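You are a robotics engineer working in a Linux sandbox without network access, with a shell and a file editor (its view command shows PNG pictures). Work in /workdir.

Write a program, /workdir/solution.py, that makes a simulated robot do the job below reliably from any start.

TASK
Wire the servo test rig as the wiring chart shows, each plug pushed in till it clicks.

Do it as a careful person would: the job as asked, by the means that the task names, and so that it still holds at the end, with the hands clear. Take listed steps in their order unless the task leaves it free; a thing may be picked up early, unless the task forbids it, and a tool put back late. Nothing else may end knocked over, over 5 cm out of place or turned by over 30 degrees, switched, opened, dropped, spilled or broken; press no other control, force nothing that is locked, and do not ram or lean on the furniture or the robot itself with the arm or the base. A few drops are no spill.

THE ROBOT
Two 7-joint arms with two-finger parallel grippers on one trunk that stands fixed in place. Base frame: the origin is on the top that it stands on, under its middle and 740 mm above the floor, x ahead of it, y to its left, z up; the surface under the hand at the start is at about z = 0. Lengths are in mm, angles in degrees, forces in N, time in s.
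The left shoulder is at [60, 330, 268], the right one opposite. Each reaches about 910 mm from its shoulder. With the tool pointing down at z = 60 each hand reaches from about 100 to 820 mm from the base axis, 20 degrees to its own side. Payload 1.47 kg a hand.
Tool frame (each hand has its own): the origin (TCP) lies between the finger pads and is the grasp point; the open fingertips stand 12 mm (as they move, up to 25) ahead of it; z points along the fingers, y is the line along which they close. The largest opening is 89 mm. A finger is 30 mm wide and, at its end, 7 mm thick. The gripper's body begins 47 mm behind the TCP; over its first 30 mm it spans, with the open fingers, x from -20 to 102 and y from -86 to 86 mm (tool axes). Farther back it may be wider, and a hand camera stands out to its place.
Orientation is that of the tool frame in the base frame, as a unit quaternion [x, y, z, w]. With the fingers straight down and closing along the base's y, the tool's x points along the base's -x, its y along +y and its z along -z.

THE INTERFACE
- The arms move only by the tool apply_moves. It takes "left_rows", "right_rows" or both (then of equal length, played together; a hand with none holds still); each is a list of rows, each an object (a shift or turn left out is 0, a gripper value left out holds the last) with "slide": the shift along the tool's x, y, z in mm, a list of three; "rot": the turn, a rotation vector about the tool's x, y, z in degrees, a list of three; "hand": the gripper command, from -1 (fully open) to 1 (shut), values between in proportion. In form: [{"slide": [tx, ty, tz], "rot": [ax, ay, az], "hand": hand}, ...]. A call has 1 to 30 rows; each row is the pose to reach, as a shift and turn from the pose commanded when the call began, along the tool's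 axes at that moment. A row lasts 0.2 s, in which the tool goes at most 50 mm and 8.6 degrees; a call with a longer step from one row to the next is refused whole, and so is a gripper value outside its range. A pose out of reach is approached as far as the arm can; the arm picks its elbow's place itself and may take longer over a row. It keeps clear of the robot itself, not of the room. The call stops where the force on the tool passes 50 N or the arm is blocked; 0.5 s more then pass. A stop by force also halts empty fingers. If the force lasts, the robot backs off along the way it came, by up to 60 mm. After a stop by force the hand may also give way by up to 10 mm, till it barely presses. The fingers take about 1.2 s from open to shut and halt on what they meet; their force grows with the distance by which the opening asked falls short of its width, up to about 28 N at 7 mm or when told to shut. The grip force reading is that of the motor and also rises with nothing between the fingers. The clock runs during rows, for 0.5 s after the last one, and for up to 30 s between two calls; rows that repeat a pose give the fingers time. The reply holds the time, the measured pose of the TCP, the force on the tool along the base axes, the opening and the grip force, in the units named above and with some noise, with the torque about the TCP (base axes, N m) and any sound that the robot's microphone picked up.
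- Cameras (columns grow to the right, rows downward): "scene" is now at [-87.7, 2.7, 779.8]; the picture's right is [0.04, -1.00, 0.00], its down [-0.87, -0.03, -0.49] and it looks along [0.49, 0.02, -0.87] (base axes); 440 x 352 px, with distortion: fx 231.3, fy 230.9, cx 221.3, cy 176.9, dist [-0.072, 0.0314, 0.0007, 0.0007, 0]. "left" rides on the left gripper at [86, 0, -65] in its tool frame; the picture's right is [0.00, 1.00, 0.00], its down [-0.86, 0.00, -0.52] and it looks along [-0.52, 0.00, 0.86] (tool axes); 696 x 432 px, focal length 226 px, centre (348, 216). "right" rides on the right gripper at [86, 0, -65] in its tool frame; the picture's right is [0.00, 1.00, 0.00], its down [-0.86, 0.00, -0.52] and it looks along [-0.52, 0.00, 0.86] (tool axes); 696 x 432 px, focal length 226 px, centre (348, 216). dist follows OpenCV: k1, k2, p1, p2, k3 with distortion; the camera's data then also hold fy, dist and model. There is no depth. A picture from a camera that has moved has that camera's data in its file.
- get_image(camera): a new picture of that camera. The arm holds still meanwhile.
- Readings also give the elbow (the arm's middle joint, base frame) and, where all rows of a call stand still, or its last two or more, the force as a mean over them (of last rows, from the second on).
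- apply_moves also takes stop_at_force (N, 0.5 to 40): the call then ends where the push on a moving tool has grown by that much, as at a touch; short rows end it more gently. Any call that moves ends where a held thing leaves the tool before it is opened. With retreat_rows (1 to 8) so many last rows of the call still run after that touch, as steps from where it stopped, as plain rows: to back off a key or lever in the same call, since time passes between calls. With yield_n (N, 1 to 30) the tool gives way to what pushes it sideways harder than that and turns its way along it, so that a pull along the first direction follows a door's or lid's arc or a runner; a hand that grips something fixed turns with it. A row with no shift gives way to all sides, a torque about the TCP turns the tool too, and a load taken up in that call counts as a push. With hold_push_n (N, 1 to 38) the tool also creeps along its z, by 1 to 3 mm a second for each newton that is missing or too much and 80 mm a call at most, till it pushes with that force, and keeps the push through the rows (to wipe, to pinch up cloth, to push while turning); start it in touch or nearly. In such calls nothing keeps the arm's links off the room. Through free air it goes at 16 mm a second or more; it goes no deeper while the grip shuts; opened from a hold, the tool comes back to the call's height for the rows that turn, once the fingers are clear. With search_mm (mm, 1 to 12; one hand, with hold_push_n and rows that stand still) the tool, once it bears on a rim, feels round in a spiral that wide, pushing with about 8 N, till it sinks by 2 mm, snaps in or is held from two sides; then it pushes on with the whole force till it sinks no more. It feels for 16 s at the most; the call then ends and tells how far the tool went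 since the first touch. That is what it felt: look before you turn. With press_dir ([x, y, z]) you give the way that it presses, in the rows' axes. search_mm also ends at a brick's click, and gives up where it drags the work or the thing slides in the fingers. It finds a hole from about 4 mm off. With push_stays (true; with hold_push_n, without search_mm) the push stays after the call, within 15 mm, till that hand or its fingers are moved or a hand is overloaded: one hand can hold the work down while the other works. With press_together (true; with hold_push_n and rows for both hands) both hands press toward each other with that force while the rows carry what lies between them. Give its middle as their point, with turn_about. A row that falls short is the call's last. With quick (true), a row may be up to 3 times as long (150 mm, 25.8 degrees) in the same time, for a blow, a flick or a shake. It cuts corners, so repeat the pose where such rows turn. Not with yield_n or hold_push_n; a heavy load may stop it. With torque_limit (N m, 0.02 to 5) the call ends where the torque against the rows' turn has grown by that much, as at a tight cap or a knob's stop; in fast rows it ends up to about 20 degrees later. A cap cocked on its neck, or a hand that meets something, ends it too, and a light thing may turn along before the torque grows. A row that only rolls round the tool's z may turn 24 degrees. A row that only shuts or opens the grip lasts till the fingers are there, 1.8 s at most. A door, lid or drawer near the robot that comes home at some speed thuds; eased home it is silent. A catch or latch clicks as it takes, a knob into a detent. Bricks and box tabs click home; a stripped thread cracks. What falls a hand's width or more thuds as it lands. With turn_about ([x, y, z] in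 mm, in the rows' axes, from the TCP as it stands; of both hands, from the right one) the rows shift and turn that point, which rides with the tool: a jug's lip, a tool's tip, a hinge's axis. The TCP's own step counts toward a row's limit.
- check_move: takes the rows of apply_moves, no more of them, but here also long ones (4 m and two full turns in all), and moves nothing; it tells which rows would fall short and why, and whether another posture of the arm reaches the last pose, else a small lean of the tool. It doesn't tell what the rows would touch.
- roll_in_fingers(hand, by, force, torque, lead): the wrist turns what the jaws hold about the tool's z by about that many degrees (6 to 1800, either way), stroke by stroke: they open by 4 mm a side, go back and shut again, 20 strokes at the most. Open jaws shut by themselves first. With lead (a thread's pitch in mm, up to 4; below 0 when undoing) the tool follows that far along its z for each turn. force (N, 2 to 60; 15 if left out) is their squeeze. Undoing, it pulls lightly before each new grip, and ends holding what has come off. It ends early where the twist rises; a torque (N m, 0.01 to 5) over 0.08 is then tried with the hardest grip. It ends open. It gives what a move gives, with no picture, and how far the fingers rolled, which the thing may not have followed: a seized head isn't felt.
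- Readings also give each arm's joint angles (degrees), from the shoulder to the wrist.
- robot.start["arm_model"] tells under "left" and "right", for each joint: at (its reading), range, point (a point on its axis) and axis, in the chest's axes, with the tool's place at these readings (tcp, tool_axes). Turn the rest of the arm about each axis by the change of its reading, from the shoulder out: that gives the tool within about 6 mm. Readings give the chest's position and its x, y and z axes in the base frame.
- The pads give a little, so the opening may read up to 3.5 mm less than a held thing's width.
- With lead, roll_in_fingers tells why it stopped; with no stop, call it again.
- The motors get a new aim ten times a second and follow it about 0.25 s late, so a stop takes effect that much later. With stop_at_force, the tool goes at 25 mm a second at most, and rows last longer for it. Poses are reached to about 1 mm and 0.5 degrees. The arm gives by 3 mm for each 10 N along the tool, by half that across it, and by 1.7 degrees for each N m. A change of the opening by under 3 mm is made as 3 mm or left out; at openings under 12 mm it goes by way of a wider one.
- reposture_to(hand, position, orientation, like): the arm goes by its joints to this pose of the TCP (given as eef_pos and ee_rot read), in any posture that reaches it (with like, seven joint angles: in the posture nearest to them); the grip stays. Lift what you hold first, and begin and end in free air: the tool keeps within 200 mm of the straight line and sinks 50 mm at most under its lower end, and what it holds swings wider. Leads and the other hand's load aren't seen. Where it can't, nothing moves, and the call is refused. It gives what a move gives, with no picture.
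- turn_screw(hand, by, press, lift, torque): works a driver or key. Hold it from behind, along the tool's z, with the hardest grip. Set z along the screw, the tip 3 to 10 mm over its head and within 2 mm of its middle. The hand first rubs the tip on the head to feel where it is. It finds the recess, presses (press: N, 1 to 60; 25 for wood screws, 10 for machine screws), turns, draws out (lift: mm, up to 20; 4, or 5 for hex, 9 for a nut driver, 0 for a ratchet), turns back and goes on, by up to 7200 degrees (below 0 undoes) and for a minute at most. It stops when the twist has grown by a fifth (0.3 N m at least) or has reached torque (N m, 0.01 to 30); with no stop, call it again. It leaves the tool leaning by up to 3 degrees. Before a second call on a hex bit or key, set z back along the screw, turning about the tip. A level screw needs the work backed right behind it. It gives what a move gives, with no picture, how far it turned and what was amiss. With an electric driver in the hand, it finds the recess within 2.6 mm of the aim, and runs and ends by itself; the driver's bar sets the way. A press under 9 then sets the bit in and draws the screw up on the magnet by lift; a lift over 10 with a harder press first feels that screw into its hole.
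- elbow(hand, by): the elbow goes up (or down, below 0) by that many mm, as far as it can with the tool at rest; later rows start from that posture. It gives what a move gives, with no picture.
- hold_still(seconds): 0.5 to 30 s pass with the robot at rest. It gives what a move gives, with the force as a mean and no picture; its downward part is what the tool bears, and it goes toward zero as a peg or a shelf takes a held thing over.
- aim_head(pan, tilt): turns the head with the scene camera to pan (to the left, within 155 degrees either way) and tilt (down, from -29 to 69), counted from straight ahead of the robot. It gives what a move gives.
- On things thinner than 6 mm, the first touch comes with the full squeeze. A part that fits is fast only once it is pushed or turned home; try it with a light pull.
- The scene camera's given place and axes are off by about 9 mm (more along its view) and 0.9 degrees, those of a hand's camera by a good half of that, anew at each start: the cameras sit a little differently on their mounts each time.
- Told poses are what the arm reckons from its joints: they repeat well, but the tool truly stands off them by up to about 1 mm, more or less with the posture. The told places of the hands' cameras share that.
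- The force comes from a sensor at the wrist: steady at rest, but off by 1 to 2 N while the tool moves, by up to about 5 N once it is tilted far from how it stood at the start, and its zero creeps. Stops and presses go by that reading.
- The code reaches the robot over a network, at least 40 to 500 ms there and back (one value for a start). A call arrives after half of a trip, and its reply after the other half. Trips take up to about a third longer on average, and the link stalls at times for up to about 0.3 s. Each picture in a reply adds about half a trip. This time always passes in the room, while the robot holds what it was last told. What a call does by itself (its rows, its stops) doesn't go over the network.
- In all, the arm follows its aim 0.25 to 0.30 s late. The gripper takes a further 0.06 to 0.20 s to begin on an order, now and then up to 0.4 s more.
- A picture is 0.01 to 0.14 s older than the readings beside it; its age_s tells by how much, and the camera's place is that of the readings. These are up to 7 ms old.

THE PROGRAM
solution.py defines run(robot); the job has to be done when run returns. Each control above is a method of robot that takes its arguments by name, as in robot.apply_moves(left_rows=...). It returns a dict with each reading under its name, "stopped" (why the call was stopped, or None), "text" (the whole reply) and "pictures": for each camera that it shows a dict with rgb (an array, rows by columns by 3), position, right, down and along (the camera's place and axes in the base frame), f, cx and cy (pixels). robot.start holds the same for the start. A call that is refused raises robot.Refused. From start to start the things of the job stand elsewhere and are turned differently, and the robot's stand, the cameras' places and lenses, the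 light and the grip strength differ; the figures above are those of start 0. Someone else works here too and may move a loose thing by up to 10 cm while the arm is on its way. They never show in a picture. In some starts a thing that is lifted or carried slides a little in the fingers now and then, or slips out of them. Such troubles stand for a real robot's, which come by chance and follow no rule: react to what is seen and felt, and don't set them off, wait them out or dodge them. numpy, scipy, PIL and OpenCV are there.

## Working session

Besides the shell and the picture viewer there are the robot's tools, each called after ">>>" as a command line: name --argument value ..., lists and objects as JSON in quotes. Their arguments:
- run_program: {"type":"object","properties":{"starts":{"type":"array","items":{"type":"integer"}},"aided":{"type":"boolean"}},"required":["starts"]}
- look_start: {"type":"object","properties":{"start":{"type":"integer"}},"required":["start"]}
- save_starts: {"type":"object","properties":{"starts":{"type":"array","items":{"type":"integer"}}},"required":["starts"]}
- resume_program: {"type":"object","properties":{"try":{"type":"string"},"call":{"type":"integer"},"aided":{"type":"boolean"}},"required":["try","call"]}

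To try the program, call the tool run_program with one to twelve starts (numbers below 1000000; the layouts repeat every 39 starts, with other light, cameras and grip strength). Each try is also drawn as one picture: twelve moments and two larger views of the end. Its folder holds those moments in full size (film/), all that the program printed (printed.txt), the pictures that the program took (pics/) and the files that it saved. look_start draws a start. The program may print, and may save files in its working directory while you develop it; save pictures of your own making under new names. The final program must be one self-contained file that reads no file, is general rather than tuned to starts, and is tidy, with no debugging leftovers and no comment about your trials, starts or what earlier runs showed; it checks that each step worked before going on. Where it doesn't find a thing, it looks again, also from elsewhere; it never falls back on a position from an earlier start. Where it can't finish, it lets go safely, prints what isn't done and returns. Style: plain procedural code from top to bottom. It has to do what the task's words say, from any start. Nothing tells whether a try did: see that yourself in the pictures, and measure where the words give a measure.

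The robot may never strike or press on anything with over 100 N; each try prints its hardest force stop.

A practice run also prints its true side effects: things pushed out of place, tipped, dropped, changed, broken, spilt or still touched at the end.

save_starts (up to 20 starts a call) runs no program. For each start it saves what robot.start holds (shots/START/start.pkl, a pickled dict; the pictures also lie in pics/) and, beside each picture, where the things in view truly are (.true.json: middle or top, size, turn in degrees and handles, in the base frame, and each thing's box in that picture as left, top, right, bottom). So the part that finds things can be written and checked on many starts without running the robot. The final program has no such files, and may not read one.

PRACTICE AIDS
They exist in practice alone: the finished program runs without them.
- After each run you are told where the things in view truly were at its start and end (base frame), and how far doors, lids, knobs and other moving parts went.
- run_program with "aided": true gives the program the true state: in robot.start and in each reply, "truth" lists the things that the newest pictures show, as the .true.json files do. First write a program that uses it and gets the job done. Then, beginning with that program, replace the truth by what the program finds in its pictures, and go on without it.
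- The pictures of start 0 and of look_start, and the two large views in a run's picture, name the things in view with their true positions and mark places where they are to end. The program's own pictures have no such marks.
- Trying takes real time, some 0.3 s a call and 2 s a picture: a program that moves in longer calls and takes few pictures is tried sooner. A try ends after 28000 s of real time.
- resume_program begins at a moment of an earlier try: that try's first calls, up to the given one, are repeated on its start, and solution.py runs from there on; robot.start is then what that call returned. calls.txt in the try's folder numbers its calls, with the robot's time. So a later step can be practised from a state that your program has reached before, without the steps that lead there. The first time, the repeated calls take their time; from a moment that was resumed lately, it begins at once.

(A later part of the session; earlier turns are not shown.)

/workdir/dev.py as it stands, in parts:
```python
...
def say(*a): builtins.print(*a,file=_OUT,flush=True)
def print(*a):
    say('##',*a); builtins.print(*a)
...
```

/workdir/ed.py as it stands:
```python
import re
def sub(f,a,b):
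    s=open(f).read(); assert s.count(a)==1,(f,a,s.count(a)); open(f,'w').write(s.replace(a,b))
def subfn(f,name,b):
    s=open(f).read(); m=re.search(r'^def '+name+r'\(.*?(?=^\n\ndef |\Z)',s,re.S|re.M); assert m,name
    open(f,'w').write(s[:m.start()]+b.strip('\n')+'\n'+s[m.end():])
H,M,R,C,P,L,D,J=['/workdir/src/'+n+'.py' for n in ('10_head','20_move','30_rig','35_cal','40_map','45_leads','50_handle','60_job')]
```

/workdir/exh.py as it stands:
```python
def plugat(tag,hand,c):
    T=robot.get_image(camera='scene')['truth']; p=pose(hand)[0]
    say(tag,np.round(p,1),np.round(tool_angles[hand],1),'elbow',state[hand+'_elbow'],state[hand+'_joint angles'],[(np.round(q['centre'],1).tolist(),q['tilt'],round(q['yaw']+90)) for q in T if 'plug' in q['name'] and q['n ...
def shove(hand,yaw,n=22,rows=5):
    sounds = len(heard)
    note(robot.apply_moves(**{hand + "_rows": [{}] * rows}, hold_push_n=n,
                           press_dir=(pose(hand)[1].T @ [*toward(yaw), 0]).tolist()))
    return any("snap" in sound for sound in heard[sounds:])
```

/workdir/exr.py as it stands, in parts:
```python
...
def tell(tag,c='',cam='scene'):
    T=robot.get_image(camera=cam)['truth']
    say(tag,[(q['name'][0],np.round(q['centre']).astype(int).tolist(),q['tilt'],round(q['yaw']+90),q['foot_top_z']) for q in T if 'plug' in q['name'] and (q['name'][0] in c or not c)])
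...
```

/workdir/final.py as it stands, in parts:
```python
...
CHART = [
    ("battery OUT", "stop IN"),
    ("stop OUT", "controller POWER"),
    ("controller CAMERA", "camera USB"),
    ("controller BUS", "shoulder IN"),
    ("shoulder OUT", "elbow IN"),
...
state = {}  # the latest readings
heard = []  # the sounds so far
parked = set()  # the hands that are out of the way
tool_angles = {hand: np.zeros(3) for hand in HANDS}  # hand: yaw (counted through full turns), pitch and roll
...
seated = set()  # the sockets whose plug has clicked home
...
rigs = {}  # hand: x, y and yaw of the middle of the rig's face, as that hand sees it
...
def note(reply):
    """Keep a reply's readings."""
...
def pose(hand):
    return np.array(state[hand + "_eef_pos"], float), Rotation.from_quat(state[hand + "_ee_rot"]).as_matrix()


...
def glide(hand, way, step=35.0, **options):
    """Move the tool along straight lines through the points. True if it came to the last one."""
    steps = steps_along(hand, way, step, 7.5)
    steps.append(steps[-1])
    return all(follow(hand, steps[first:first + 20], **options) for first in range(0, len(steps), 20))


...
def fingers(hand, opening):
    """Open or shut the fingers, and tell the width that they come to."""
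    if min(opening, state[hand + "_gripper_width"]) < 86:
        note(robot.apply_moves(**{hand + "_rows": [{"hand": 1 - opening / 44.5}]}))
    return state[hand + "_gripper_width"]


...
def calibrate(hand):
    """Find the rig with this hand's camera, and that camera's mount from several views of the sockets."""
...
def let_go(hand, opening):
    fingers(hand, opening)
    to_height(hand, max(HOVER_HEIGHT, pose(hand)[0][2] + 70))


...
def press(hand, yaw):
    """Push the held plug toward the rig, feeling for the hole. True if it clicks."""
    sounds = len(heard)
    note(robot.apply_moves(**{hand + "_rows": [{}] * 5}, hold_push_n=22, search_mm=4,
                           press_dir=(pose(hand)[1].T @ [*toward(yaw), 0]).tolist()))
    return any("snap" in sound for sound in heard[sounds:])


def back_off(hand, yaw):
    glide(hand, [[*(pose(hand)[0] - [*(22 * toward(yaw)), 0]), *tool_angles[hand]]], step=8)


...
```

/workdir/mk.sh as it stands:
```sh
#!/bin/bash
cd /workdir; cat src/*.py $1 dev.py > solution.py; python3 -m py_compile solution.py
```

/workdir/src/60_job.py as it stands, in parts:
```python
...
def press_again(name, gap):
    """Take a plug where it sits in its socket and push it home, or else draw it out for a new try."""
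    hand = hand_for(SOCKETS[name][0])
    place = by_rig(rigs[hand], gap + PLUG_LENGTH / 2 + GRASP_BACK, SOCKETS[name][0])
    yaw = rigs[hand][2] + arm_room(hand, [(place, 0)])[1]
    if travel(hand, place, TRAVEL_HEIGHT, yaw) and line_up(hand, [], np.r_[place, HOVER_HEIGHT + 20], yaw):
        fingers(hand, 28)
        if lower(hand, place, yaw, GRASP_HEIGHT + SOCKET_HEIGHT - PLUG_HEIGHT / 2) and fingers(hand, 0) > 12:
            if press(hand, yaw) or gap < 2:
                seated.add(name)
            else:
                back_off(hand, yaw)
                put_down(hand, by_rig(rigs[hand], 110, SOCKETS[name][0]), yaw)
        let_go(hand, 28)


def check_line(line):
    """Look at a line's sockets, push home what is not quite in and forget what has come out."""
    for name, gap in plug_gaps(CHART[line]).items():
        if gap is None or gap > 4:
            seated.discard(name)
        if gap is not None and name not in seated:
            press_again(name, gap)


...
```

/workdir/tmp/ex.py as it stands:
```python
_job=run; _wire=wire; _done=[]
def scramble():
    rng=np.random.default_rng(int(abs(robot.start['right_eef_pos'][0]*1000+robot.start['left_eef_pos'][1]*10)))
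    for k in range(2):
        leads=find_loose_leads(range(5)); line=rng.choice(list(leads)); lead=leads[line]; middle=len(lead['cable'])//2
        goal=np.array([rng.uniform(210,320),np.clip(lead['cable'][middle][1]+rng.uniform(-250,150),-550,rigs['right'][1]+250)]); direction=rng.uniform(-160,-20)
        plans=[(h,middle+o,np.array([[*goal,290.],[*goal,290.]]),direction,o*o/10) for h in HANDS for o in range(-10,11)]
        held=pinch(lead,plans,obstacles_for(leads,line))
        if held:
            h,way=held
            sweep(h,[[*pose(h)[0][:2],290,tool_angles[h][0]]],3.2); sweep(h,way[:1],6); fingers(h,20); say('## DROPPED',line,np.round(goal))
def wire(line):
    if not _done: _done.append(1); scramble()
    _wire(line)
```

View /workdir/runs/071_start3054/film.png

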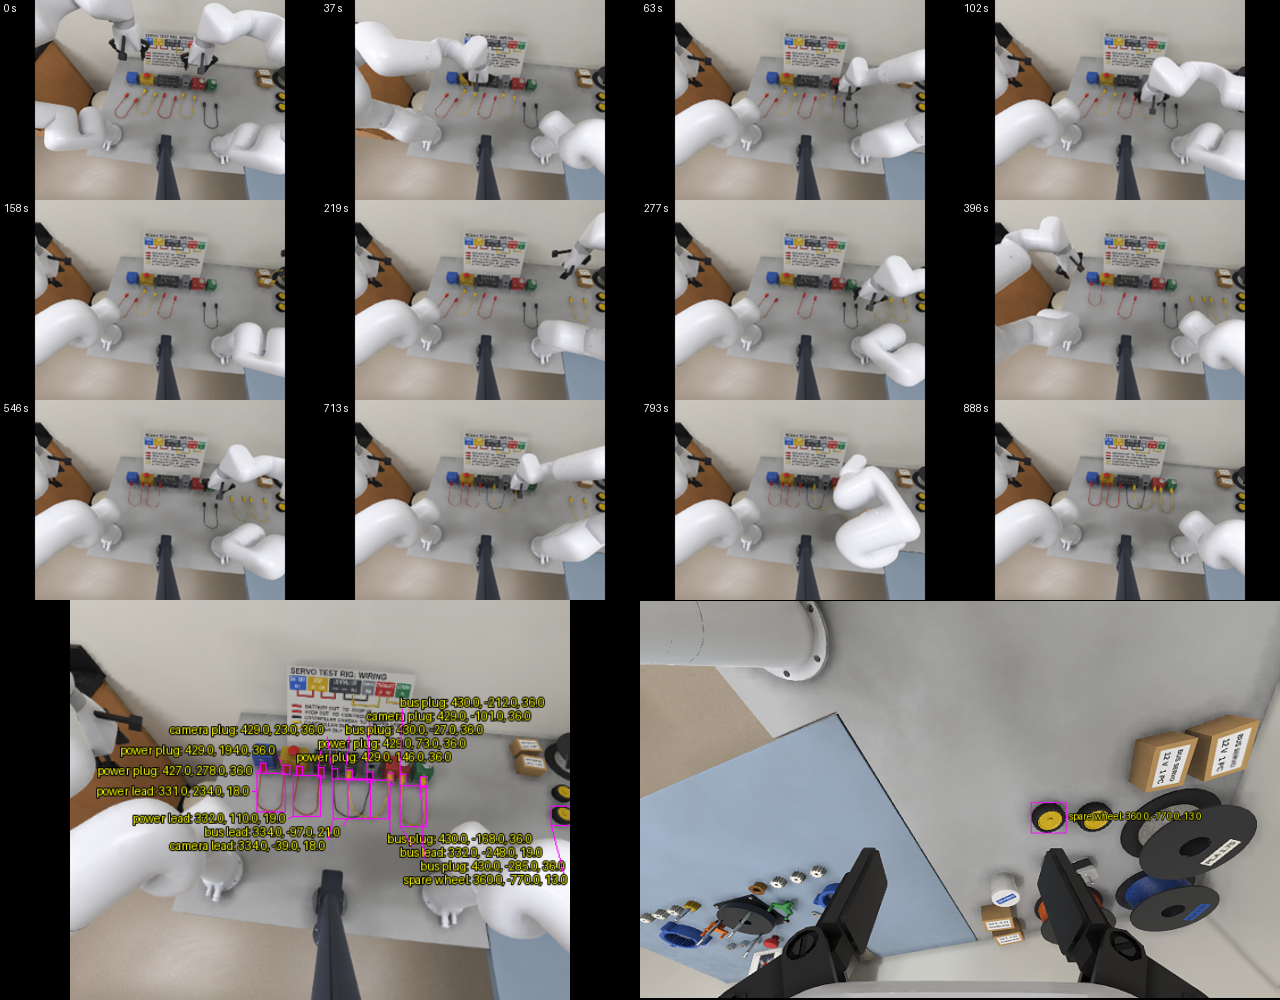

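```bash
cd /workdir && cat runs/071_start3054/printed.txt; ls runs/071_start3054/pics | grep png | tail -8; python3 - <<'EOF'
import glob,cv2,numpy as np
def pics(r): return sorted(glob.glob(f'/workdir/runs/{r}/pics/*.png'),key=lambda f:int(f.split('/')[-1].split('_')[0]))
ims=[]
for r,i in (('071_start3054',-1),('071_start3044',-1),('071_start3047',-3),('071_start3044',-3)):
    im=cv2.imread(pics(r)[i])[::-1,::-1]
    im=cv2.resize(im[170:330,200:500],None,fx=2.2,fy=2.2,interpolation=cv2.INTER_CUBIC)
    cv2.putText(im,r[-4:]+' '+pics(r)[i].split('/')[-1],(5,20),0,0.6,(255,255,0),2); ims.append(im)
cv2.imwrite('tmp/last.png',np.vstack([np.hstack(ims[:2]),np.hstack(ims[2:])]))
EOF
```

```text
All ten plugs have clicked home.
494_right.png
499_right.png
515_right.png
519_right.png
522_right.png
525_right.png
531_left.png
536_left.png
```

View /workdir/tmp/last.png

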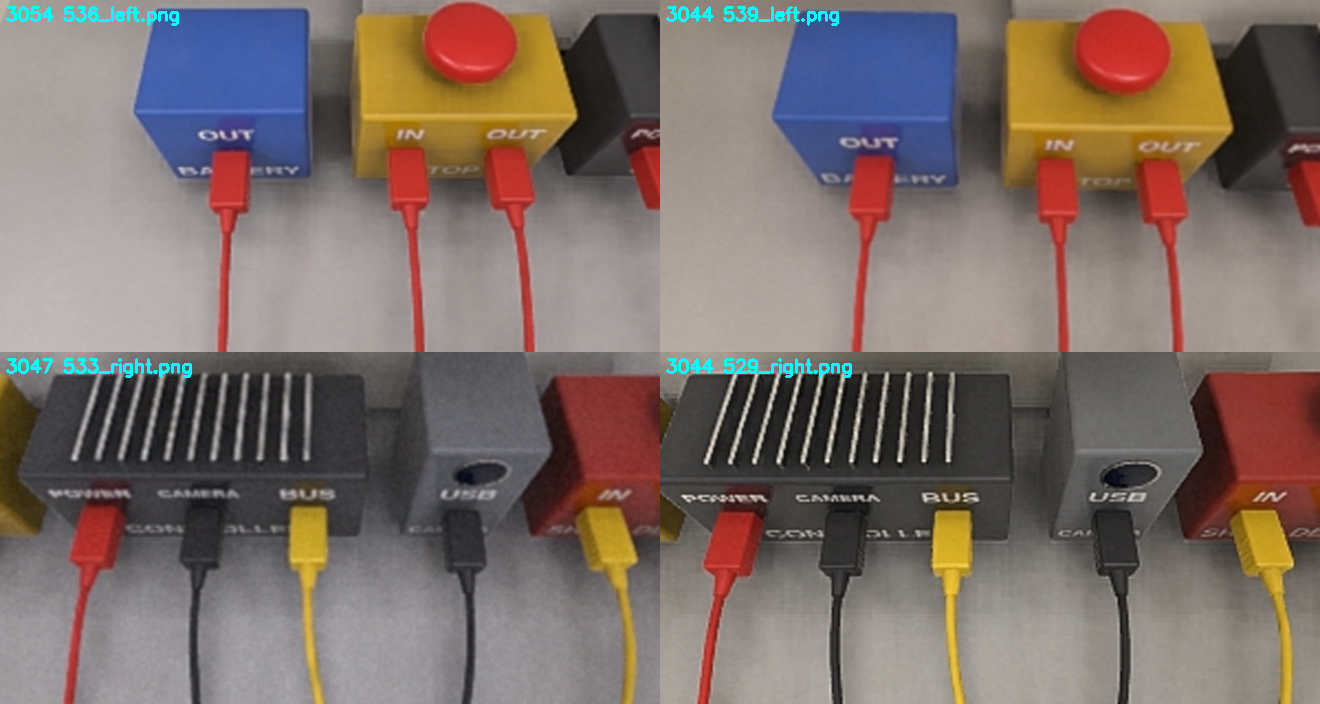

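```bash
cd /workdir && cat exr.py exh.py; cat ex18.py; cat dev.py; grep -n "" runs/071_start3054/calls.txt | sed -n 150,260p | awk '{printf "%s %s %s; ", $1,$2,$4}'
```

```text
_job=run
def rerun(r,name,seats=()):
    global calibrate
    if robot is None: resume(r,name,0)
    seated.update(n for l in seats if not isinstance(l,str) for n in CHART[l]); seated.update(n for n in seats if isinstance(n,str))
    calibrate=lambda h:None
    st=r.start; r.start={k:v for k,v in state.items()}; _job(r)
def resume(r,run,n):
    "restore the program's state as it was at call n of a run"
    global robot
    import pickle
    robot=r; note(r.start)
    L=pickle.load(open(f'/workdir/runs/{run}/log.pkl','rb'))
    rigs.update(L[-1]['rigs'])
    for l in L:
        if l['mount'] is not None: mounts[l['cam']]=l['mount']
    for h in HANDS:
        p=pose(h)[0]
        if abs(p[1])>500 and p[2]>280: parked.add(h)
        t=twist(h,p,tool_angles[h][0]); j=state[h+'_joint angles'][6]+180
        tool_angles[h][0]+=SIDE[h]*360*round((j-t)/360)
def tell(tag,c='',cam='scene'):
    T=robot.get_image(camera=cam)['truth']
    say(tag,[(q['name'][0],np.round(q['centre']).astype(int).tolist(),q['tilt'],round(q['yaw']+90),q['foot_top_z']) for q in T if 'plug' in q['name'] and (q['name'][0] in c or not c)])
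def rel(tag,h,c,n=1):
  for k in range(n):
    T=robot.get_image(camera='scene')['truth']; p=pose(h)[0]
    say(tag,np.round(p).astype(int),[(np.round(q['centre']-p*[1,1,0]).astype(int).tolist(),q['tilt'],round(q['yaw']+90)) for q in T if 'plug' in q['name'] and q['name'][0]==c and np.linalg.norm(q['centre'][:2]-p[:2])<200])
def tops(tag):
    T=robot.get_image(camera='scene')['truth']
    say(tag,[(q['name'][0],np.round(q['centre'][:2]).astype(int).tolist(),int(q['top_z'])) for q in T if 'lead' in q['name'] and q['centre'][1]>-200],[(q['name'][0],int(q['centre'][2])) for q in T if 'plug' in q['name'] and q['centre'][2]>9])
def plugat(tag,hand,c):
    T=robot.get_image(camera='scene')['truth']; p=pose(hand)[0]
    say(tag,np.round(p,1),np.round(tool_angles[hand],1),'elbow',state[hand+'_elbow'],state[hand+'_joint angles'],[(np.round(q['centre'],1).tolist(),q['tilt'],round(q['yaw']+90)) for q in T if 'plug' in q['name'] and q['name'][0]==c and np.linalg.norm(q['centre'][:2]-p[:2])<40])
def shove(hand,yaw,n=22,rows=5):
    sounds = len(heard)
    note(robot.apply_moves(**{hand + "_rows": [{}] * rows}, hold_push_n=n,
                           press_dir=(pose(hand)[1].T @ [*toward(yaw), 0]).tolist()))
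    return any("snap" in sound for sound in heard[sounds:])
def run(r): rerun(r,'068_start3039')

# ======== development wrapper
import pickle, time, traceback, builtins
_OUT=open('log.txt','w'); LOG=[]; TAG=['']
def say(*a): builtins.print(*a,file=_OUT,flush=True)
def print(*a):
    say('##',*a); builtins.print(*a)
_STD=['time','chest','head','left_','right_','left joints','right joints','stops so far']
class Spy:
    def __init__(s,r): s.r=r; s.start=r.start; s.Refused=r.Refused; s.n=0
    def __getattr__(s,name):
        f=getattr(s.r,name)
        def g(**kw):
            import sys
            fr=sys._getframe(1); names=[]
            while fr and len(names)<4 and fr.f_code.co_name!='run': names+=[fr.f_code.co_name]*(fr.f_code.co_name[0]!='<'); fr=fr.f_back
            where='<'.join(names); s.n+=1
            if s.n==1400: raise Unfinished('development limit on calls')
            try: r=f(**kw)
            except s.Refused as e:
                say(s.n,where,name,"REFUSED",str(e)[:200],str(kw)[:400]); raise
            if name=='get_image':
                c=kw['camera']; p=dict(r['pictures'][c]); p['rgb']=cv2.imencode('.png',p['rgb'])[1]
                LOG.append(dict(tag=where,cam=c,pic=p,state={k:v for k,v in state.items() if k not in('pictures','arm_model','truth')},truth=r.get('truth'),mount=mounts.get(c),rigs=dict(rigs),n=s.n))
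                say(s.n,where,'PIC',len(LOG)-1,c)
            elif name=='check_move': say(s.n,where,'check',r['text'][:160])
            elif name!='hold_still' or 'heard' in r['text']:
                h=kw.get('hand') or ('left' if 'left_rows' in kw else 'right')
                extra=[l[:150].split('; the commanded')[0].replace('the %s tool went since the first touch: '%h,'').replace('stopped in row 5 (%s hand): it sank and bears again, or is held from two sides'%h,'sank') for l in r['text'].split('\n') if not any(l.startswith(x) for x in _STD)]
                R=Rotation.from_quat(r[h+'_ee_rot']).as_matrix()
                say(s.n,where,h[0],*r[h+'_eef_pos'],'yaw %d'%yaw_of(-R[:,0])+(' pitch %.1f'%np.degrees(np.arcsin(-R[2,0])) if abs(R[2,0])>0.012 else ''),'F',*r[h+'_wrist_force'],'w',r[h+'_gripper_width'],r[h+'_grip_force'],'j',*np.round(r[h+'_joint angles']).astype(int)[[0,2,6]],'t',r['time'],('ELBOW %s'%r[h+'_elbow'] if r[h+'_elbow'][2]<400 else ''),extra or '')
            return r
        return g
_run=run
def run(r):
    try: _run(Spy(r))
    except Exception:
        say(traceback.format_exc()); builtins.print(traceback.format_exc()[-600:])
    finally: pickle.dump(LOG,open('log.pkl','wb'))
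150:150 258.2 apply_moves; 151:151 259.7 apply_moves; 152:152 264.8 reposture_to; 153:153 266.7 apply_moves; 154:154 267.8 hold_still; 155:155 267.9 get_image; 156:156 269.5 reposture_to; 157:157 270.7 hold_still; 158:158 270.8 get_image; 159:159 277.1 reposture_to; 160:160 278.6 apply_moves; 161:161 279.7 hold_still; 162:162 279.8 get_image; 163:163 281.3 reposture_to; 164:164 282.4 hold_still; 165:165 282.5 get_image; 166:166 284.5 reposture_to; 167:167 286.3 reposture_to; 168:168 289.0 reposture_to; 169:169 291.0 reposture_to; 170:170 292.1 hold_still; 171:171 292.2 get_image; 172:172 293.8 reposture_to; 173:173 295.3 apply_moves; 174:174 296.5 hold_still; 175:175 296.6 get_image; 176:176 304.7 reposture_to; 177:177 307.0 apply_moves; 178:178 308.7 apply_moves; 179:179 309.8 hold_still; 180:180 309.9 get_image; 181:181 312.2 apply_moves; 182:182 315.1 apply_moves; 183:183 317.4 apply_moves; 184:184 319.9 apply_moves; 185:185 321.6 apply_moves; 186:186 326.6 apply_moves; 187:187 327.9 apply_moves; 188:188 329.2 apply_moves; 189:189 330.4 apply_moves; 190:190 332.2 reposture_to; 191:191 333.7 apply_moves; 192:192 335.6 apply_moves; 193:193 336.7 hold_still; 194:194 336.8 get_image; 195:195 339.7 reposture_to; 196:196 341.4 apply_moves; 197:197 343.3 apply_moves; 198:198 344.4 hold_still; 199:199 344.6 get_image; 200:200 346.5 apply_moves; 201:201 349.4 apply_moves; 202:202 350.9 apply_moves; 203:203 354.4 apply_moves; 204:204 355.9 elbow; 205:205 357.6 apply_moves; 206:206 375.1 apply_moves; 207:207 376.8 apply_moves; 208:208 378.1 apply_moves; 209:209 379.4 apply_moves; 210:210 381.3 reposture_to; 211:211 382.8 apply_moves; 212:212 384.4 apply_moves; 213:213 385.6 hold_still; 214:214 385.7 get_image; 215:215 387.8 reposture_to; 216:216 389.3 apply_moves; 217:217 390.4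 hold_still; 218:218 390.5 get_image; 219:219 392.2 reposture_to; 220:220 393.3 hold_still; 221:221 393.5 get_image; 222:222 395.6 reposture_to; 223:223 397.6 reposture_to; 224:224 399.4 reposture_to; 225:225 401.3 reposture_to; 226:226 402.4 hold_still; 227:227 402.6 get_image; 228:228 404.0 reposture_to; 229:229 405.5 apply_moves; 230:230 406.6 hold_still; 231:231 406.7 get_image; 232:232 413.3 reposture_to; 233:233 414.4 hold_still; 234:234 414.5 get_image; 235:235 416.3 reposture_to; 236:236 417.4 hold_still; 237:237 417.5 get_image; 238:238 429.8 reposture_to; 239:239 431.6 reposture_to; 240:240 433.4 reposture_to; 241:241 435.1 apply_moves; 242:242 437.0 apply_moves; 243:243 438.1 hold_still; 244:244 438.3 get_image; 245:245 440.7 apply_moves; 246:246 443.6 apply_moves; 247:247 445.1 apply_moves; 248:248 447.8 apply_moves; 249:249 449.5 apply_moves; 250:250 455.6 apply_moves; 251:251 456.8 apply_moves; 252:252 458.1 apply_moves; 253:253 459.4 apply_moves; 254:254 461.8 reposture_to; 255:255 463.7 apply_moves; 256:256 464.8 hold_still; 257:257 464.9 get_image; 258:258 468.4 reposture_to; 259:259 470.5 apply_moves; 260:260 472.2 apply_moves; 
```

```bash
cd /workdir && grep -h "gaps" runs/06[89]*/printed.txt runs/070*/printed.txt runs/059*/printed.txt 2>/dev/null | head -5; ls runs | tail -40; ls runs/068_start3033
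```

```text
065_start3028
066_start3028
067_start3028
068_start3033
068_start3034
068_start3035
068_start3036
068_start3037
068_start3038
068_start3039
068_start3040
068_start3041
068_start3042
068_start3067
068_start3070
069_start3039
070_start4000
070_start4001
070_start4002
070_start4003
070_start4004
070_start4005
070_start4006
070_start4007
070_start4008
070_start4009
070_start4010
070_start4011
071_start3043
071_start3044
071_start3045
071_start3046
071_start3047
071_start3048
071_start3049
071_start3050
071_start3051
071_start3052
071_start3053
071_start3054
calls.txt
film
film.png
log.pkl
log.txt
pics
printed.txt
solution.py
```

```bash
cd /workdir && cat > ex20.py <<'EOF'
def run(r):
    global robot
    robot=r; note(r.start)
    say(r.start['text'])
    h='left'
    plugat('before',h,'p')
    c=press(h,0)
    say('click',c,state['text'])
    plugat('pressed',h,'p')
    say('click2',shove(h,0,22,5),state['text'])
    plugat('shoved',h,'p')
    let_go(h,28)
    tell('end','p')
EOF
cat exr.py exh.py ex20.py > tmp/ex.py; ./mk.sh tmp/ex.py; grep -h gaps runs/068*/log.txt runs/059*/log.txt runs/055*/log.txt 2>/dev/null | python3 -c "
import sys,re,collections
d=collections.defaultdict(list)
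for l in sys.stdin:
    for n,v in re.findall(r\"'([a-zA-Z ]+)': (?:np.float64\()?(-?[0-9.]+)\",l): d[n].append(float(v))
for n,v in d.items(): print(n,sorted(collections.Counter(v).items()))
"
```

```text
battery OUT [(-0.5, 4), (0.0, 25), (0.5, 21), (1.0, 9)]
stop IN [(-0.5, 3), (0.0, 14), (0.5, 38), (1.0, 5)]
stop OUT [(0.0, 7), (0.5, 37), (1.0, 20)]
controller POWER [(-0.5, 2), (0.0, 20), (0.5, 34), (1.0, 3)]
controller CAMERA [(-1.5, 2), (-1.0, 3), (-0.5, 20), (0.0, 26), (0.5, 8)]
camera USB [(-1.5, 1), (-1.0, 4), (-0.5, 13), (0.0, 27), (0.5, 14)]
controller BUS [(-1.0, 4), (-0.5, 10), (0.0, 27), (0.5, 17), (1.0, 1)]
shoulder IN [(-0.5, 4), (0.0, 16), (0.5, 42), (1.0, 6), (1.5, 2)]
shoulder OUT [(0.0, 9), (0.5, 31), (1.0, 16)]
elbow IN [(-1.0, 2), (-0.5, 1), (0.0, 8), (0.5, 20), (1.0, 24), (1.5, 1)]
```

>>> resume_program --try "071_start3054" --call 205 --aided true

```text
start 3054: the program ran to its end; ended at 368 s after 8 calls; force stops 0; side effects: none; picture: runs/072_start3054/film.png
truly, at the start (base frame, mm): power lead middle [266.0, 19.0, 3.0]; power plug middle [372.0, 38.0, 7.0], turned -102.0 degrees; power plug middle [355.0, -40.0, 7.0], turned -102.0 degrees; bus lead middle [283.0, 164.0, 3.0]; bus plug middle [391.0, 179.0, 7.0], turned -104.0 degrees; bus plug middle [372.0, 101.0, 7.0], turned -104.0 degrees; camera lead middle [230.0, -278.0, 3.0]; camera plug middle [329.0, -239.0, 7.0], turned -91.0 degrees; camera plug middle [328.0, -319.0, 7.0], turned -91.0 degrees; power lead middle [236.0, 301.0, 3.0]; power plug middle [343.0, 300.0, 7.0], turned -113.0 degrees; power plug middle [312.0, 226.0, 7.0], turned -113.0 degrees; bus lead middle [281.0, -119.0, 3.0]; bus plug middle [387.0, -93.0, 7.0], turned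 -98.0 degrees; bus plug middle [375.0, -173.0, 7.0], turned -98.0 degrees; wiring chart middle [625.0, 0.0, 133.0], turned -90.0 degrees
truly, at the end (base frame, mm): power lead middle [266.0, 19.0, 3.0]; power plug middle [372.0, 38.0, 7.0], turned -102.0 degrees; power plug middle [355.0, -40.0, 7.0], turned -102.0 degrees; bus lead middle [299.0, -486.0, 3.0]; bus plug middle [395.0, -435.0, 7.0], turned -88.0 degrees; bus plug middle [404.0, -523.0, 7.0], turned -84.0 degrees; camera lead middle [230.0, -278.0, 3.0]; camera plug middle [329.0, -239.0, 7.0], turned -91.0 degrees; camera plug middle [328.0, -319.0, 7.0], turned -91.0 degrees; power lead middle [332.0, 236.0, 19.0]; power plug middle [429.0, 278.0, 36.0], turned -90.0 degrees; power plug middle [429.0, 194.0, 36.0], turned -90.0 degrees; bus lead middle [304.0, -618.0, 3.0]; bus plug middle [404.0, -572.0, 7.0], turned -93.0 degrees; bus plug middle [405.0, -671.0, 7.0], turned -94.0 degrees; wiring chart middle [625.0, 0.0, 133.0], turned -90.0 degrees
```

```bash
cd /workdir && cut -c1-420 runs/072_start3054/log.txt | grep -v -E '^(chest|head|right)'; grep -h "press<" runs/068*/log.txt runs/070*/log.txt runs/059*/log.txt runs/055*/log.txt | grep snap | sed -E 's/.*\[//' | sed -E 's/[-0-9.]+/N/g' | sort | uniq -c | sort -rn | head
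```

```text
time: 357.6
left_eef_pos: [407.4, 278.0, 56.6]
left_ee_rot: [-0.003, 0.999, 0.001, 0.044]
left_wrist_force: [-0.4, 0.0, 0.3]
left_moment: [0.0, -0.06, 0.0]
left_gripper_width: 17.2
left_grip_force: 28.4
left_joint angles: [84.2, -20.8, -81.8, 154.6, -44.1, 30.7, -138.9]
left_elbow: [102.0, 431.9, 545.1]
left joints allow a turn about the tool's z of: [50.0, -340.0]
1 plugat PIC 0 scene
before [407.4 278.   56.6] [0.3 5.  0.1] elbow [102.0, 431.9, 545.1] [84.2, -20.8, -81.8, 154.6, -44.1, 30.7, -138.9] [([415.0, 278.0, 34.0], 95, 0)]
2 press l 423.7 277.7 59.3 yaw 0 pitch -0.7 F -1.5 0.1 1.5 w 17.2 27.6 j 98 -93 -144 t 362.3  ['[10.0, 0.0, 2.9]', 'heard: snap', 'sank']
click True time: 362.3
left_eef_pos: [423.7, 277.7, 59.3]
left_ee_rot: [0.002, 1.0, 0.005, -0.006]
left_wrist_force: [-1.5, 0.1, 1.5]
left_mean force: [-9.67, -0.13, 3.15]
left_moment: [-0.01, -0.01, 0.0]
left_gripper_width: 17.2
left_grip_force: 27.6
left_joint angles: [97.8, -21.8, -92.7, 147.0, -37.3, 38.9, -144.3]
left_elbow: [126.9, 433.1, 539.0]
left joints allow a turn about the tool's z of: [50.0, -360.0]
the left tool went since the first touch: [10.0, 0.0, 2.9]
heard: snap
stopped in row 5 (left hand): it sank and bears again, or is held from two sides; the commanded pose is now the measured one
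3 plugat PIC 1 scene
pressed [423.7 277.7  59.3] [-0.2 -0.7  0.6] elbow [126.9, 433.1, 539.0] [97.8, -21.8, -92.7, 147.0, -37.3, 38.9, -144.3] [([429.0, 278.0, 36.0], 90, 0)]
4 shove l 424.3 277.5 58.8 yaw 0 pitch -1.6 F -21.4 2.6 12.9 w 16.9 27.8 j 100 -94 -145 t 364.2  
click2 False time: 364.2
left_eef_pos: [424.3, 277.5, 58.8]
left_ee_rot: [0.001, 1.0, 0.007, -0.014]
left_wrist_force: [-21.4, 2.6, 12.9]
left_mean force: [-19.7, 2.13, 12.12]
left_moment: [0.06, 0.11, 0.07]
left_gripper_width: 16.9
left_grip_force: 27.8
left_joint angles: [99.7, -22.1, -94.2, 146.0, -36.7, 40.2, -144.6]
left_elbow: [130.8, 433.2, 538.0]
left joints allow a turn about the tool's z of: [50.0, -340.0]
5 plugat PIC 2 scene
shoved [424.3 277.5  58.8] [-0.1 -1.6  0.8] elbow [130.8, 433.2, 538.0] [99.7, -22.1, -94.2, 146.0, -36.7, 40.2, -144.6] [([429.0, 278.0, 36.0], 90, 0)]
6 fingers<let_go l 424.2 277.6 58.9 yaw 0 pitch -1.6 F -0.1 -0.1 0.3 w 28.1 0.0 j 100 -94 -144 t 366.1  
7 follow<glide<to_height<let_go l 431.3 278.0 129.3 yaw 0 F 0.0 -0.1 0.0 w 28.1 0.2 j 81 -71 -145 t 367.4  
8 tell PIC 3 scene
end [('p', [372, 38, 7], 90, -12, [0.0, 14.0]), ('p', [355, -40, 7], 90, -12, [0.0, 14.0]), ('p', [429, 278, 36], 90, 0, [29.0, 43.0]), ('p', [429, 194, 36], 90, 0, [29.0, 43.0])]
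    420 N, N, N]', 'heard: snap', 'sank']
```

```bash
cd /workdir && cat > ex20.py <<'EOF'
def px(tag,h):
    T=robot.get_image(camera='scene')['truth']; p=pose(h)[0]
    q=[q for q in T if 'plug' in q['name'] and np.linalg.norm(q['centre'][:2]-p[:2])<40][0]
    say('   ',tag,'tool',p,'plug',q['centre'],q['tilt'],'F',state[h+'_wrist_force'],heard[-1:] ,len(heard))
    return q
def run(r):
    global robot
    robot=r; note(r.start)
    h='left'
    say(px('before',h))
    press(h,0)
    px('pressed',h)
    glide(h,[[*pose(h)[0],0,0,0]])
    for k in range(16):
        glide(h,[[*(pose(h)[0]-[0.7,0,0]),*tool_angles[h]]]); px('pull',h)
    for k in range(24):
        glide(h,[[*(pose(h)[0]+[0.7,0,0]),*tool_angles[h]]]); px('push',h)
        if state[h+'_wrist_force'][0]<-24: break
EOF
cat exr.py exh.py ex20.py > tmp/ex.py; ./mk.sh tmp/ex.py; awk '{d=$2-p; p=$2; if ($1>300 && $1<420) printf "%s:%s(%.1f) ", $1, substr($4,1,4), d}' runs/071_start3047/calls.txt
```

```text
301:appl(1.7) 302:appl(1.8) 303:hold(1.1) 304:get_(0.1) 305:appl(1.9) 306:appl(2.8) 307:appl(1.5) 308:appl(4.0) 309:appl(1.6) 310:appl(5.4) 311:appl(1.2) 312:appl(1.3) 313:appl(1.2) 314:repo(1.9) 315:appl(2.0) 316:hold(1.1) 317:get_(0.1) 318:repo(2.6) 319:appl(1.6) 320:appl(1.7) 321:hold(1.1) 322:get_(0.1) 323:appl(1.7) 324:appl(2.9) 325:appl(1.4) 326:appl(4.1) 327:appl(1.6) 328:appl(17.4) 329:appl(1.4) 330:appl(1.4) 331:appl(17.5) 332:appl(1.4) 333:appl(1.4) 334:appl(13.1) 335:appl(1.2) 336:appl(1.3) 337:appl(1.2) 338:repo(1.0) 339:appl(1.8) 340:hold(1.1) 341:get_(0.2) 342:repo(2.8) 343:repo(2.7) 344:repo(2.5) 345:hold(1.1) 346:get_(0.1) 347:repo(1.5) 348:hold(1.3) 349:get_(0.1) 350:repo(6.3) 351:appl(1.4) 352:hold(1.1) 353:get_(0.1) 354:repo(1.5) 355:hold(1.1) 356:get_(0.1) 357:repo(1.9) 358:repo(1.9) 359:repo(2.6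) 360:repo(1.9) 361:hold(1.1) 362:get_(0.1) 363:repo(1.5) 364:appl(1.4) 365:hold(1.1) 366:get_(0.1) 367:repo(6.9) 368:repo(1.6) 369:appl(2.6) 370:appl(1.9) 371:hold(1.1) 372:get_(0.1) 373:appl(3.7) 374:appl(2.9) 375:appl(1.4) 376:appl(4.6) 377:appl(1.0) 378:appl(1.7) 379:appl(9.0) 380:appl(1.5) 381:appl(1.4) 382:appl(7.9) 383:appl(1.3) 384:appl(1.2) 385:appl(1.2) 386:repo(2.1) 387:appl(1.8) 388:hold(1.2) 389:get_(0.1) 390:repo(2.5) 391:appl(1.7) 392:appl(1.6) 393:hold(1.1) 394:get_(0.1) 395:appl(1.7) 396:appl(2.8) 397:appl(1.5) 398:appl(3.8) 399:appl(1.6) 400:appl(5.1) 401:appl(1.3) 402:appl(1.2) 403:appl(1.2) 404:repo(1.0) 405:appl(1.6) 406:hold(1.1) 407:get_(0.1) 408:repo(3.8) 409:repo(3.4) 410:hold(1.1) 411:get_(0.1) 412:repo(1.5) 413:hold(1.1) 414:get_(0.1) 415:repo(6.3) 416:appl(1.4) 417:hold(1.1) 418:get_(0.1) 419:repo(1.4) 
```

>>> resume_program --try "071_start3054" --call 205 --aided true

```text
start 3054: the program ran to its end; ended at 415 s after 84 calls; force stops 0; side effects: rig lead3 a is still touched; picture: runs/073_start3054/film.png
truly, at the start (base frame, mm): power lead middle [266.0, 19.0, 3.0]; power plug middle [372.0, 38.0, 7.0], turned -102.0 degrees; power plug middle [355.0, -40.0, 7.0], turned -102.0 degrees; bus lead middle [283.0, 164.0, 3.0]; bus plug middle [391.0, 179.0, 7.0], turned -104.0 degrees; bus plug middle [372.0, 101.0, 7.0], turned -104.0 degrees; camera lead middle [230.0, -278.0, 3.0]; camera plug middle [329.0, -239.0, 7.0], turned -91.0 degrees; camera plug middle [328.0, -319.0, 7.0], turned -91.0 degrees; power lead middle [236.0, 301.0, 3.0]; power plug middle [343.0, 300.0, 7.0], turned -113.0 degrees; power plug middle [312.0, 226.0, 7.0], turned -113.0 degrees; bus lead middle [281.0, -119.0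, 3.0]; bus plug middle [387.0, -93.0, 7.0], turned -98.0 degrees; bus plug middle [375.0, -173.0, 7.0], turned -98.0 degrees; wiring chart middle [625.0, 0.0, 133.0], turned -90.0 degrees
truly, at the end (base frame, mm): power lead middle [266.0, 19.0, 3.0]; power plug middle [372.0, 38.0, 7.0], turned -102.0 degrees; power plug middle [355.0, -40.0, 7.0], turned -102.0 degrees; bus lead middle [299.0, -486.0, 3.0]; bus plug middle [395.0, -435.0, 7.0], turned -88.0 degrees; bus plug middle [404.0, -523.0, 7.0], turned -84.0 degrees; camera lead middle [230.0, -278.0, 3.0]; camera plug middle [329.0, -239.0, 7.0], turned -91.0 degrees; camera plug middle [328.0, -319.0, 7.0], turned -91.0 degrees; power lead middle [332.0, 236.0, 19.0]; power plug middle [429.0, 278.0, 36.0], turned -90.0 degrees; power plug middle [429.0, 194.0, 36.0], turned -90.0 degrees; bus lead middle [304.0, -618.0, 3.0]; bus plug middle [404.0, -572.0, 7.0], turned -93.0 degrees; bus plug middle [405.0, -671.0, 7.0], turned -94.0 degrees; wiring chart middle [625.0, 0.0, 133.0], turned -90.0 degrees
```

```bash
cd /workdir && grep -E "^    |^\{" runs/073_start3054/log.txt | cut -c1-400
```

```text
    before tool [407.4 278.   56.6] plug [415.0, 278.0, 34.0] 95 F [-0.4, 0.0, 0.3] [] 0
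{'name': 'power plug', 'centre': [415.0, 278.0, 34.0], 'size': [17.0, 14.0, 48.0], 'yaw': -90.0, 'tilt': 95, 'foot_top_z': [25.0, 43.0]}
    pressed tool [423.7 277.7  59.3] plug [429.0, 278.0, 36.0] 90 F [-1.5, 0.1, 1.5] ['heard: snap'] 1
    pull tool [423.4 277.9  59. ] plug [429.0, 278.0, 36.0] 90 F [-0.8, 0.4, -0.5] ['heard: snap'] 1
    pull tool [423.4 277.9  58.9] plug [429.0, 278.0, 36.0] 90 F [2.5, 0.3, -1.7] ['heard: snap'] 1
    pull tool [423.3 277.9  58.9] plug [429.0, 278.0, 36.0] 91 F [5.0, -0.1, -3.2] ['heard: snap'] 1
    pull tool [423.3 277.9  58.9] plug [429.0, 278.0, 36.0] 91 F [5.0, 0.1, -3.0] ['heard: snap'] 1
    pull tool [423.2 277.9  58.9] plug [429.0, 278.0, 36.0] 91 F [7.4, -0.1, -4.6] ['heard: snap'] 1
    pull tool [422.9 277.8  58.7] plug [428.0, 278.0, 36.0] 91 F [8.9, -0.3, -5.1] ['heard: snap'] 1
    pull tool [422.9 277.8  58.7] plug [428.0, 278.0, 36.0] 91 F [8.9, -0.2, -5.1] ['heard: snap'] 1
    pull tool [422.  277.9  58.6] plug [427.0, 278.0, 36.0] 91 F [8.9, -0.5, -5.1] ['heard: snap'] 1
    pull tool [421.3 277.9  59. ] plug [427.0, 278.0, 36.0] 91 F [9.0, -0.6, -5.2] ['heard: snap'] 1
    pull tool [420.5 278.   58.9] plug [426.0, 278.0, 36.0] 91 F [8.9, -0.4, -5.0] ['heard: snap'] 1
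    pull tool [415.6 277.9  58.7] plug [421.0, 278.0, 36.0] 90 F [-1.5, 1.2, 2.1] ['heard: pop'] 2
    pull tool [415.3 278.   58.8] plug [420.0, 278.0, 36.0] 90 F [-1.4, 0.7, 1.0] ['heard: pop'] 2
    pull tool [415.2 278.   58.8] plug [420.0, 278.0, 36.0] 90 F [-1.1, 0.3, 0.6] ['heard: pop'] 2
    pull tool [414.2 277.8  58.8] plug [419.0, 278.0, 36.0] 90 F [-0.6, 0.4, 0.5] ['heard: pop'] 2
    pull tool [413.3 277.6  58.9] plug [418.0, 278.0, 36.0] 90 F [-0.3, -0.4, 0.4] ['heard: pop'] 2
    pull tool [413.3 277.7  58.9] plug [418.0, 278.0, 36.0] 90 F [-0.3, -0.5, 0.3] ['heard: pop'] 2
    push tool [413.3 277.7  58.9] plug [418.0, 278.0, 36.0] 90 F [-0.4, -0.3, 0.3] ['heard: pop'] 2
    push tool [414.  278.   58.9] plug [419.0, 278.0, 36.0] 90 F [-1.3, -0.2, 0.9] ['heard: pop'] 2
    push tool [414.6 278.   58.9] plug [420.0, 278.0, 36.0] 90 F [-2.1, -0.6, 1.1] ['heard: pop'] 2
    push tool [415.  278.   58.9] plug [420.0, 278.0, 36.0] 90 F [-2.9, -0.7, 1.5] ['heard: pop'] 2
    push tool [415.1 278.   58.9] plug [420.0, 278.0, 36.0] 90 F [-3.4, -0.9, 1.8] ['heard: pop'] 2
    push tool [415.6 278.   58.9] plug [421.0, 278.0, 36.0] 90 F [-6.0, 1.0, 3.5] ['heard: pop'] 2
    push tool [415.6 278.   58.9] plug [421.0, 278.0, 36.0] 90 F [-6.0, 0.8, 3.4] ['heard: pop'] 2
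    push tool [416.  278.   58.9] plug [421.0, 278.0, 36.0] 90 F [-8.2, 1.4, 5.2] ['heard: pop'] 2
    push tool [416.1 278.   58.9] plug [421.0, 278.0, 36.0] 90 F [-8.2, 1.3, 5.2] ['heard: pop'] 2
    push tool [416.8 277.7  58.6] plug [422.0, 278.0, 36.0] 90 F [-10.4, 1.6, 6.3] ['heard: pop'] 2
    push tool [416.8 277.7  58.6] plug [422.0, 278.0, 36.0] 90 F [-10.4, 1.6, 6.3] ['heard: pop'] 2
    push tool [417.1 277.7  58.6] plug [422.0, 278.0, 36.0] 90 F [-11.3, 1.5, 6.7] ['heard: pop'] 2
    push tool [417.1 277.7  58.8] plug [422.0, 278.0, 36.0] 90 F [-14.9, 1.7, 9.4] ['heard: pop'] 2
    push tool [417.2 277.9  59.1] plug [422.0, 278.0, 36.0] 90 F [-16.6, 1.5, 10.0] ['heard: pop'] 2
    push tool [418.9 278.   59. ] plug [424.0, 278.0, 36.0] 90 F [-13.3, 1.0, 7.8] ['heard: pop'] 2
    push tool [419.1 278.   59. ] plug [424.0, 278.0, 36.0] 90 F [-14.3, 1.3, 8.5] ['heard: pop'] 2
    push tool [419.4 277.9  59. ] plug [424.0, 278.0, 36.0] 90 F [-16.2, 1.4, 9.6] ['heard: pop'] 2
    push tool [419.6 277.9  59. ] plug [424.0, 278.0, 36.0] 90 F [-17.0, 1.6, 10.0] ['heard: pop'] 2
    push tool [419.9 277.9  59. ] plug [425.0, 278.0, 36.0] 90 F [-17.2, 1.4, 10.0] ['heard: pop'] 2
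    push tool [423.5 277.9  58.9] plug [429.0, 278.0, 36.0] 90 F [-9.6, 0.7, 5.1] ['heard: snap'] 3
    push tool [423.8 277.9  58.9] plug [429.0, 278.0, 36.0] 90 F [-11.5, 1.2, 7.1] ['heard: snap'] 3
    push tool [423.8 277.9  58.9] plug [429.0, 278.0, 36.0] 90 F [-11.5, 1.2, 7.0] ['heard: snap'] 3
    push tool [423.9 277.8  58.9] plug [429.0, 278.0, 36.0] 90 F [-14.3, 1.5, 9.1] ['heard: snap'] 3
    push tool [423.9 277.8  58.9] plug [429.0, 278.0, 36.0] 90 F [-16.8, 1.7, 10.7] ['heard: snap'] 3
```

```bash
cd /workdir && python3 - <<'EOF'
exec(open('ed.py').read())
sub(D,'''def back_off(hand, yaw):''','''def press_on(hand, yaw):
    """Push a plug that has clicked to the bottom of its socket. A fresh grip takes out the tilt that holds it back."""
    fingers(hand, 24)
    fingers(hand, 0)
    press(hand, yaw)


def back_off(hand, yaw):''')
sub(D,'''            seated.add(name)
            return True
        print(f"No click''','''            seated.add(name)
            if tried or "sank" not in state["text"]:
                press_on(hand, yaw)
            return True
        print(f"No click''')
sub(J,'''            if press(hand, yaw) or gap < 2:''','''            if press(hand, yaw) or gap < 2 or name in seated:''')
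sub(J,'''        if gap is not None and name not in seated:''','''        if gap is not None and (gap > 1.5 or name not in seated):''')
EOF
cat > ex20.py <<'EOF'
def px(tag,h):
    T=robot.get_image(camera='scene')['truth']; p=pose(h)[0]
    q=[q for q in T if 'plug' in q['name'] and abs(q['centre'][1]-278)<10][0]
    say('   ',tag,'tool',p,'plug',q['centre'],q['tilt'],'F',state[h+'_wrist_force'],heard[-1:] ,len(heard))
    return q
def pull(h,x):
    glide(h,[[*pose(h)[0],0,0,0]])
    for k in range(16):
        glide(h,[[*(pose(h)[0]-[0.7,0,0]),*tool_angles[h]]])
        if px('pull',h)['centre'][0]<=x: break
def run(r):
    global robot
    robot=r; note(r.start)
    h='left'
    press(h,0); px('pressed',h)
    press_on(h,0); px('pressed on',h)
    pull(h,427)
    press_on(h,0); px('pressed on',h)
    pull(h,427)
    let_go(h,28)
    parked.add('right'); calibrate('left'); rigs['right']=rigs['left']
    seated.update(CHART[0])
    px('out',h)
    check_line(0); px('checked',h)
    check_line(0)
EOF
cat exr.py exh.py ex20.py > tmp/ex.py; ./mk.sh tmp/ex.py
```

```text
(no output)
```

>>> resume_program --try "071_start3054" --call 205 --aided true

```text
start 3054: the program ran to its end; ended at 494 s after 104 calls; force stops 0; side effects: none; picture: runs/074_start3054/film.png
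truly, at the start (base frame, mm): power lead middle [266.0, 19.0, 3.0]; power plug middle [372.0, 38.0, 7.0], turned -102.0 degrees; power plug middle [355.0, -40.0, 7.0], turned -102.0 degrees; bus lead middle [283.0, 164.0, 3.0]; bus plug middle [391.0, 179.0, 7.0], turned -104.0 degrees; bus plug middle [372.0, 101.0, 7.0], turned -104.0 degrees; camera lead middle [230.0, -278.0, 3.0]; camera plug middle [329.0, -239.0, 7.0], turned -91.0 degrees; camera plug middle [328.0, -319.0, 7.0], turned -91.0 degrees; power lead middle [236.0, 301.0, 3.0]; power plug middle [343.0, 300.0, 7.0], turned -113.0 degrees; power plug middle [312.0, 226.0, 7.0], turned -113.0 degrees; bus lead middle [281.0, -119.0, 3.0]; bus plug middle [387.0, -93.0, 7.0], turned -98.0 degrees; bus plug middle [375.0, -173.0, 7.0], turned -98.0 degrees; wiring chart middle [625.0, 0.0, 133.0], turned -90.0 degrees
truly, at the end (base frame, mm): power lead middle [266.0, 19.0, 3.0]; power plug middle [372.0, 38.0, 7.0], turned -102.0 degrees; power plug middle [355.0, -40.0, 7.0], turned -102.0 degrees; bus lead middle [299.0, -486.0, 3.0]; bus plug middle [395.0, -435.0, 7.0], turned -88.0 degrees; bus plug middle [404.0, -523.0, 7.0], turned -84.0 degrees; camera lead middle [230.0, -278.0, 3.0]; camera plug middle [329.0, -239.0, 7.0], turned -91.0 degrees; camera plug middle [328.0, -319.0, 7.0], turned -91.0 degrees; power lead middle [332.0, 236.0, 19.0]; power plug middle [429.0, 278.0, 37.0], turned -90.0 degrees; power plug middle [429.0, 194.0, 36.0], turned -90.0 degrees; bus lead middle [304.0, -618.0, 3.0]; bus plug middle [404.0, -572.0, 7.0], turned -93.0 degrees; bus plug middle [405.0, -671.0, 7.0], turned -94.0 degrees; wiring chart middle [625.0, 0.0, 133.0], turned -90.0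 degrees
```

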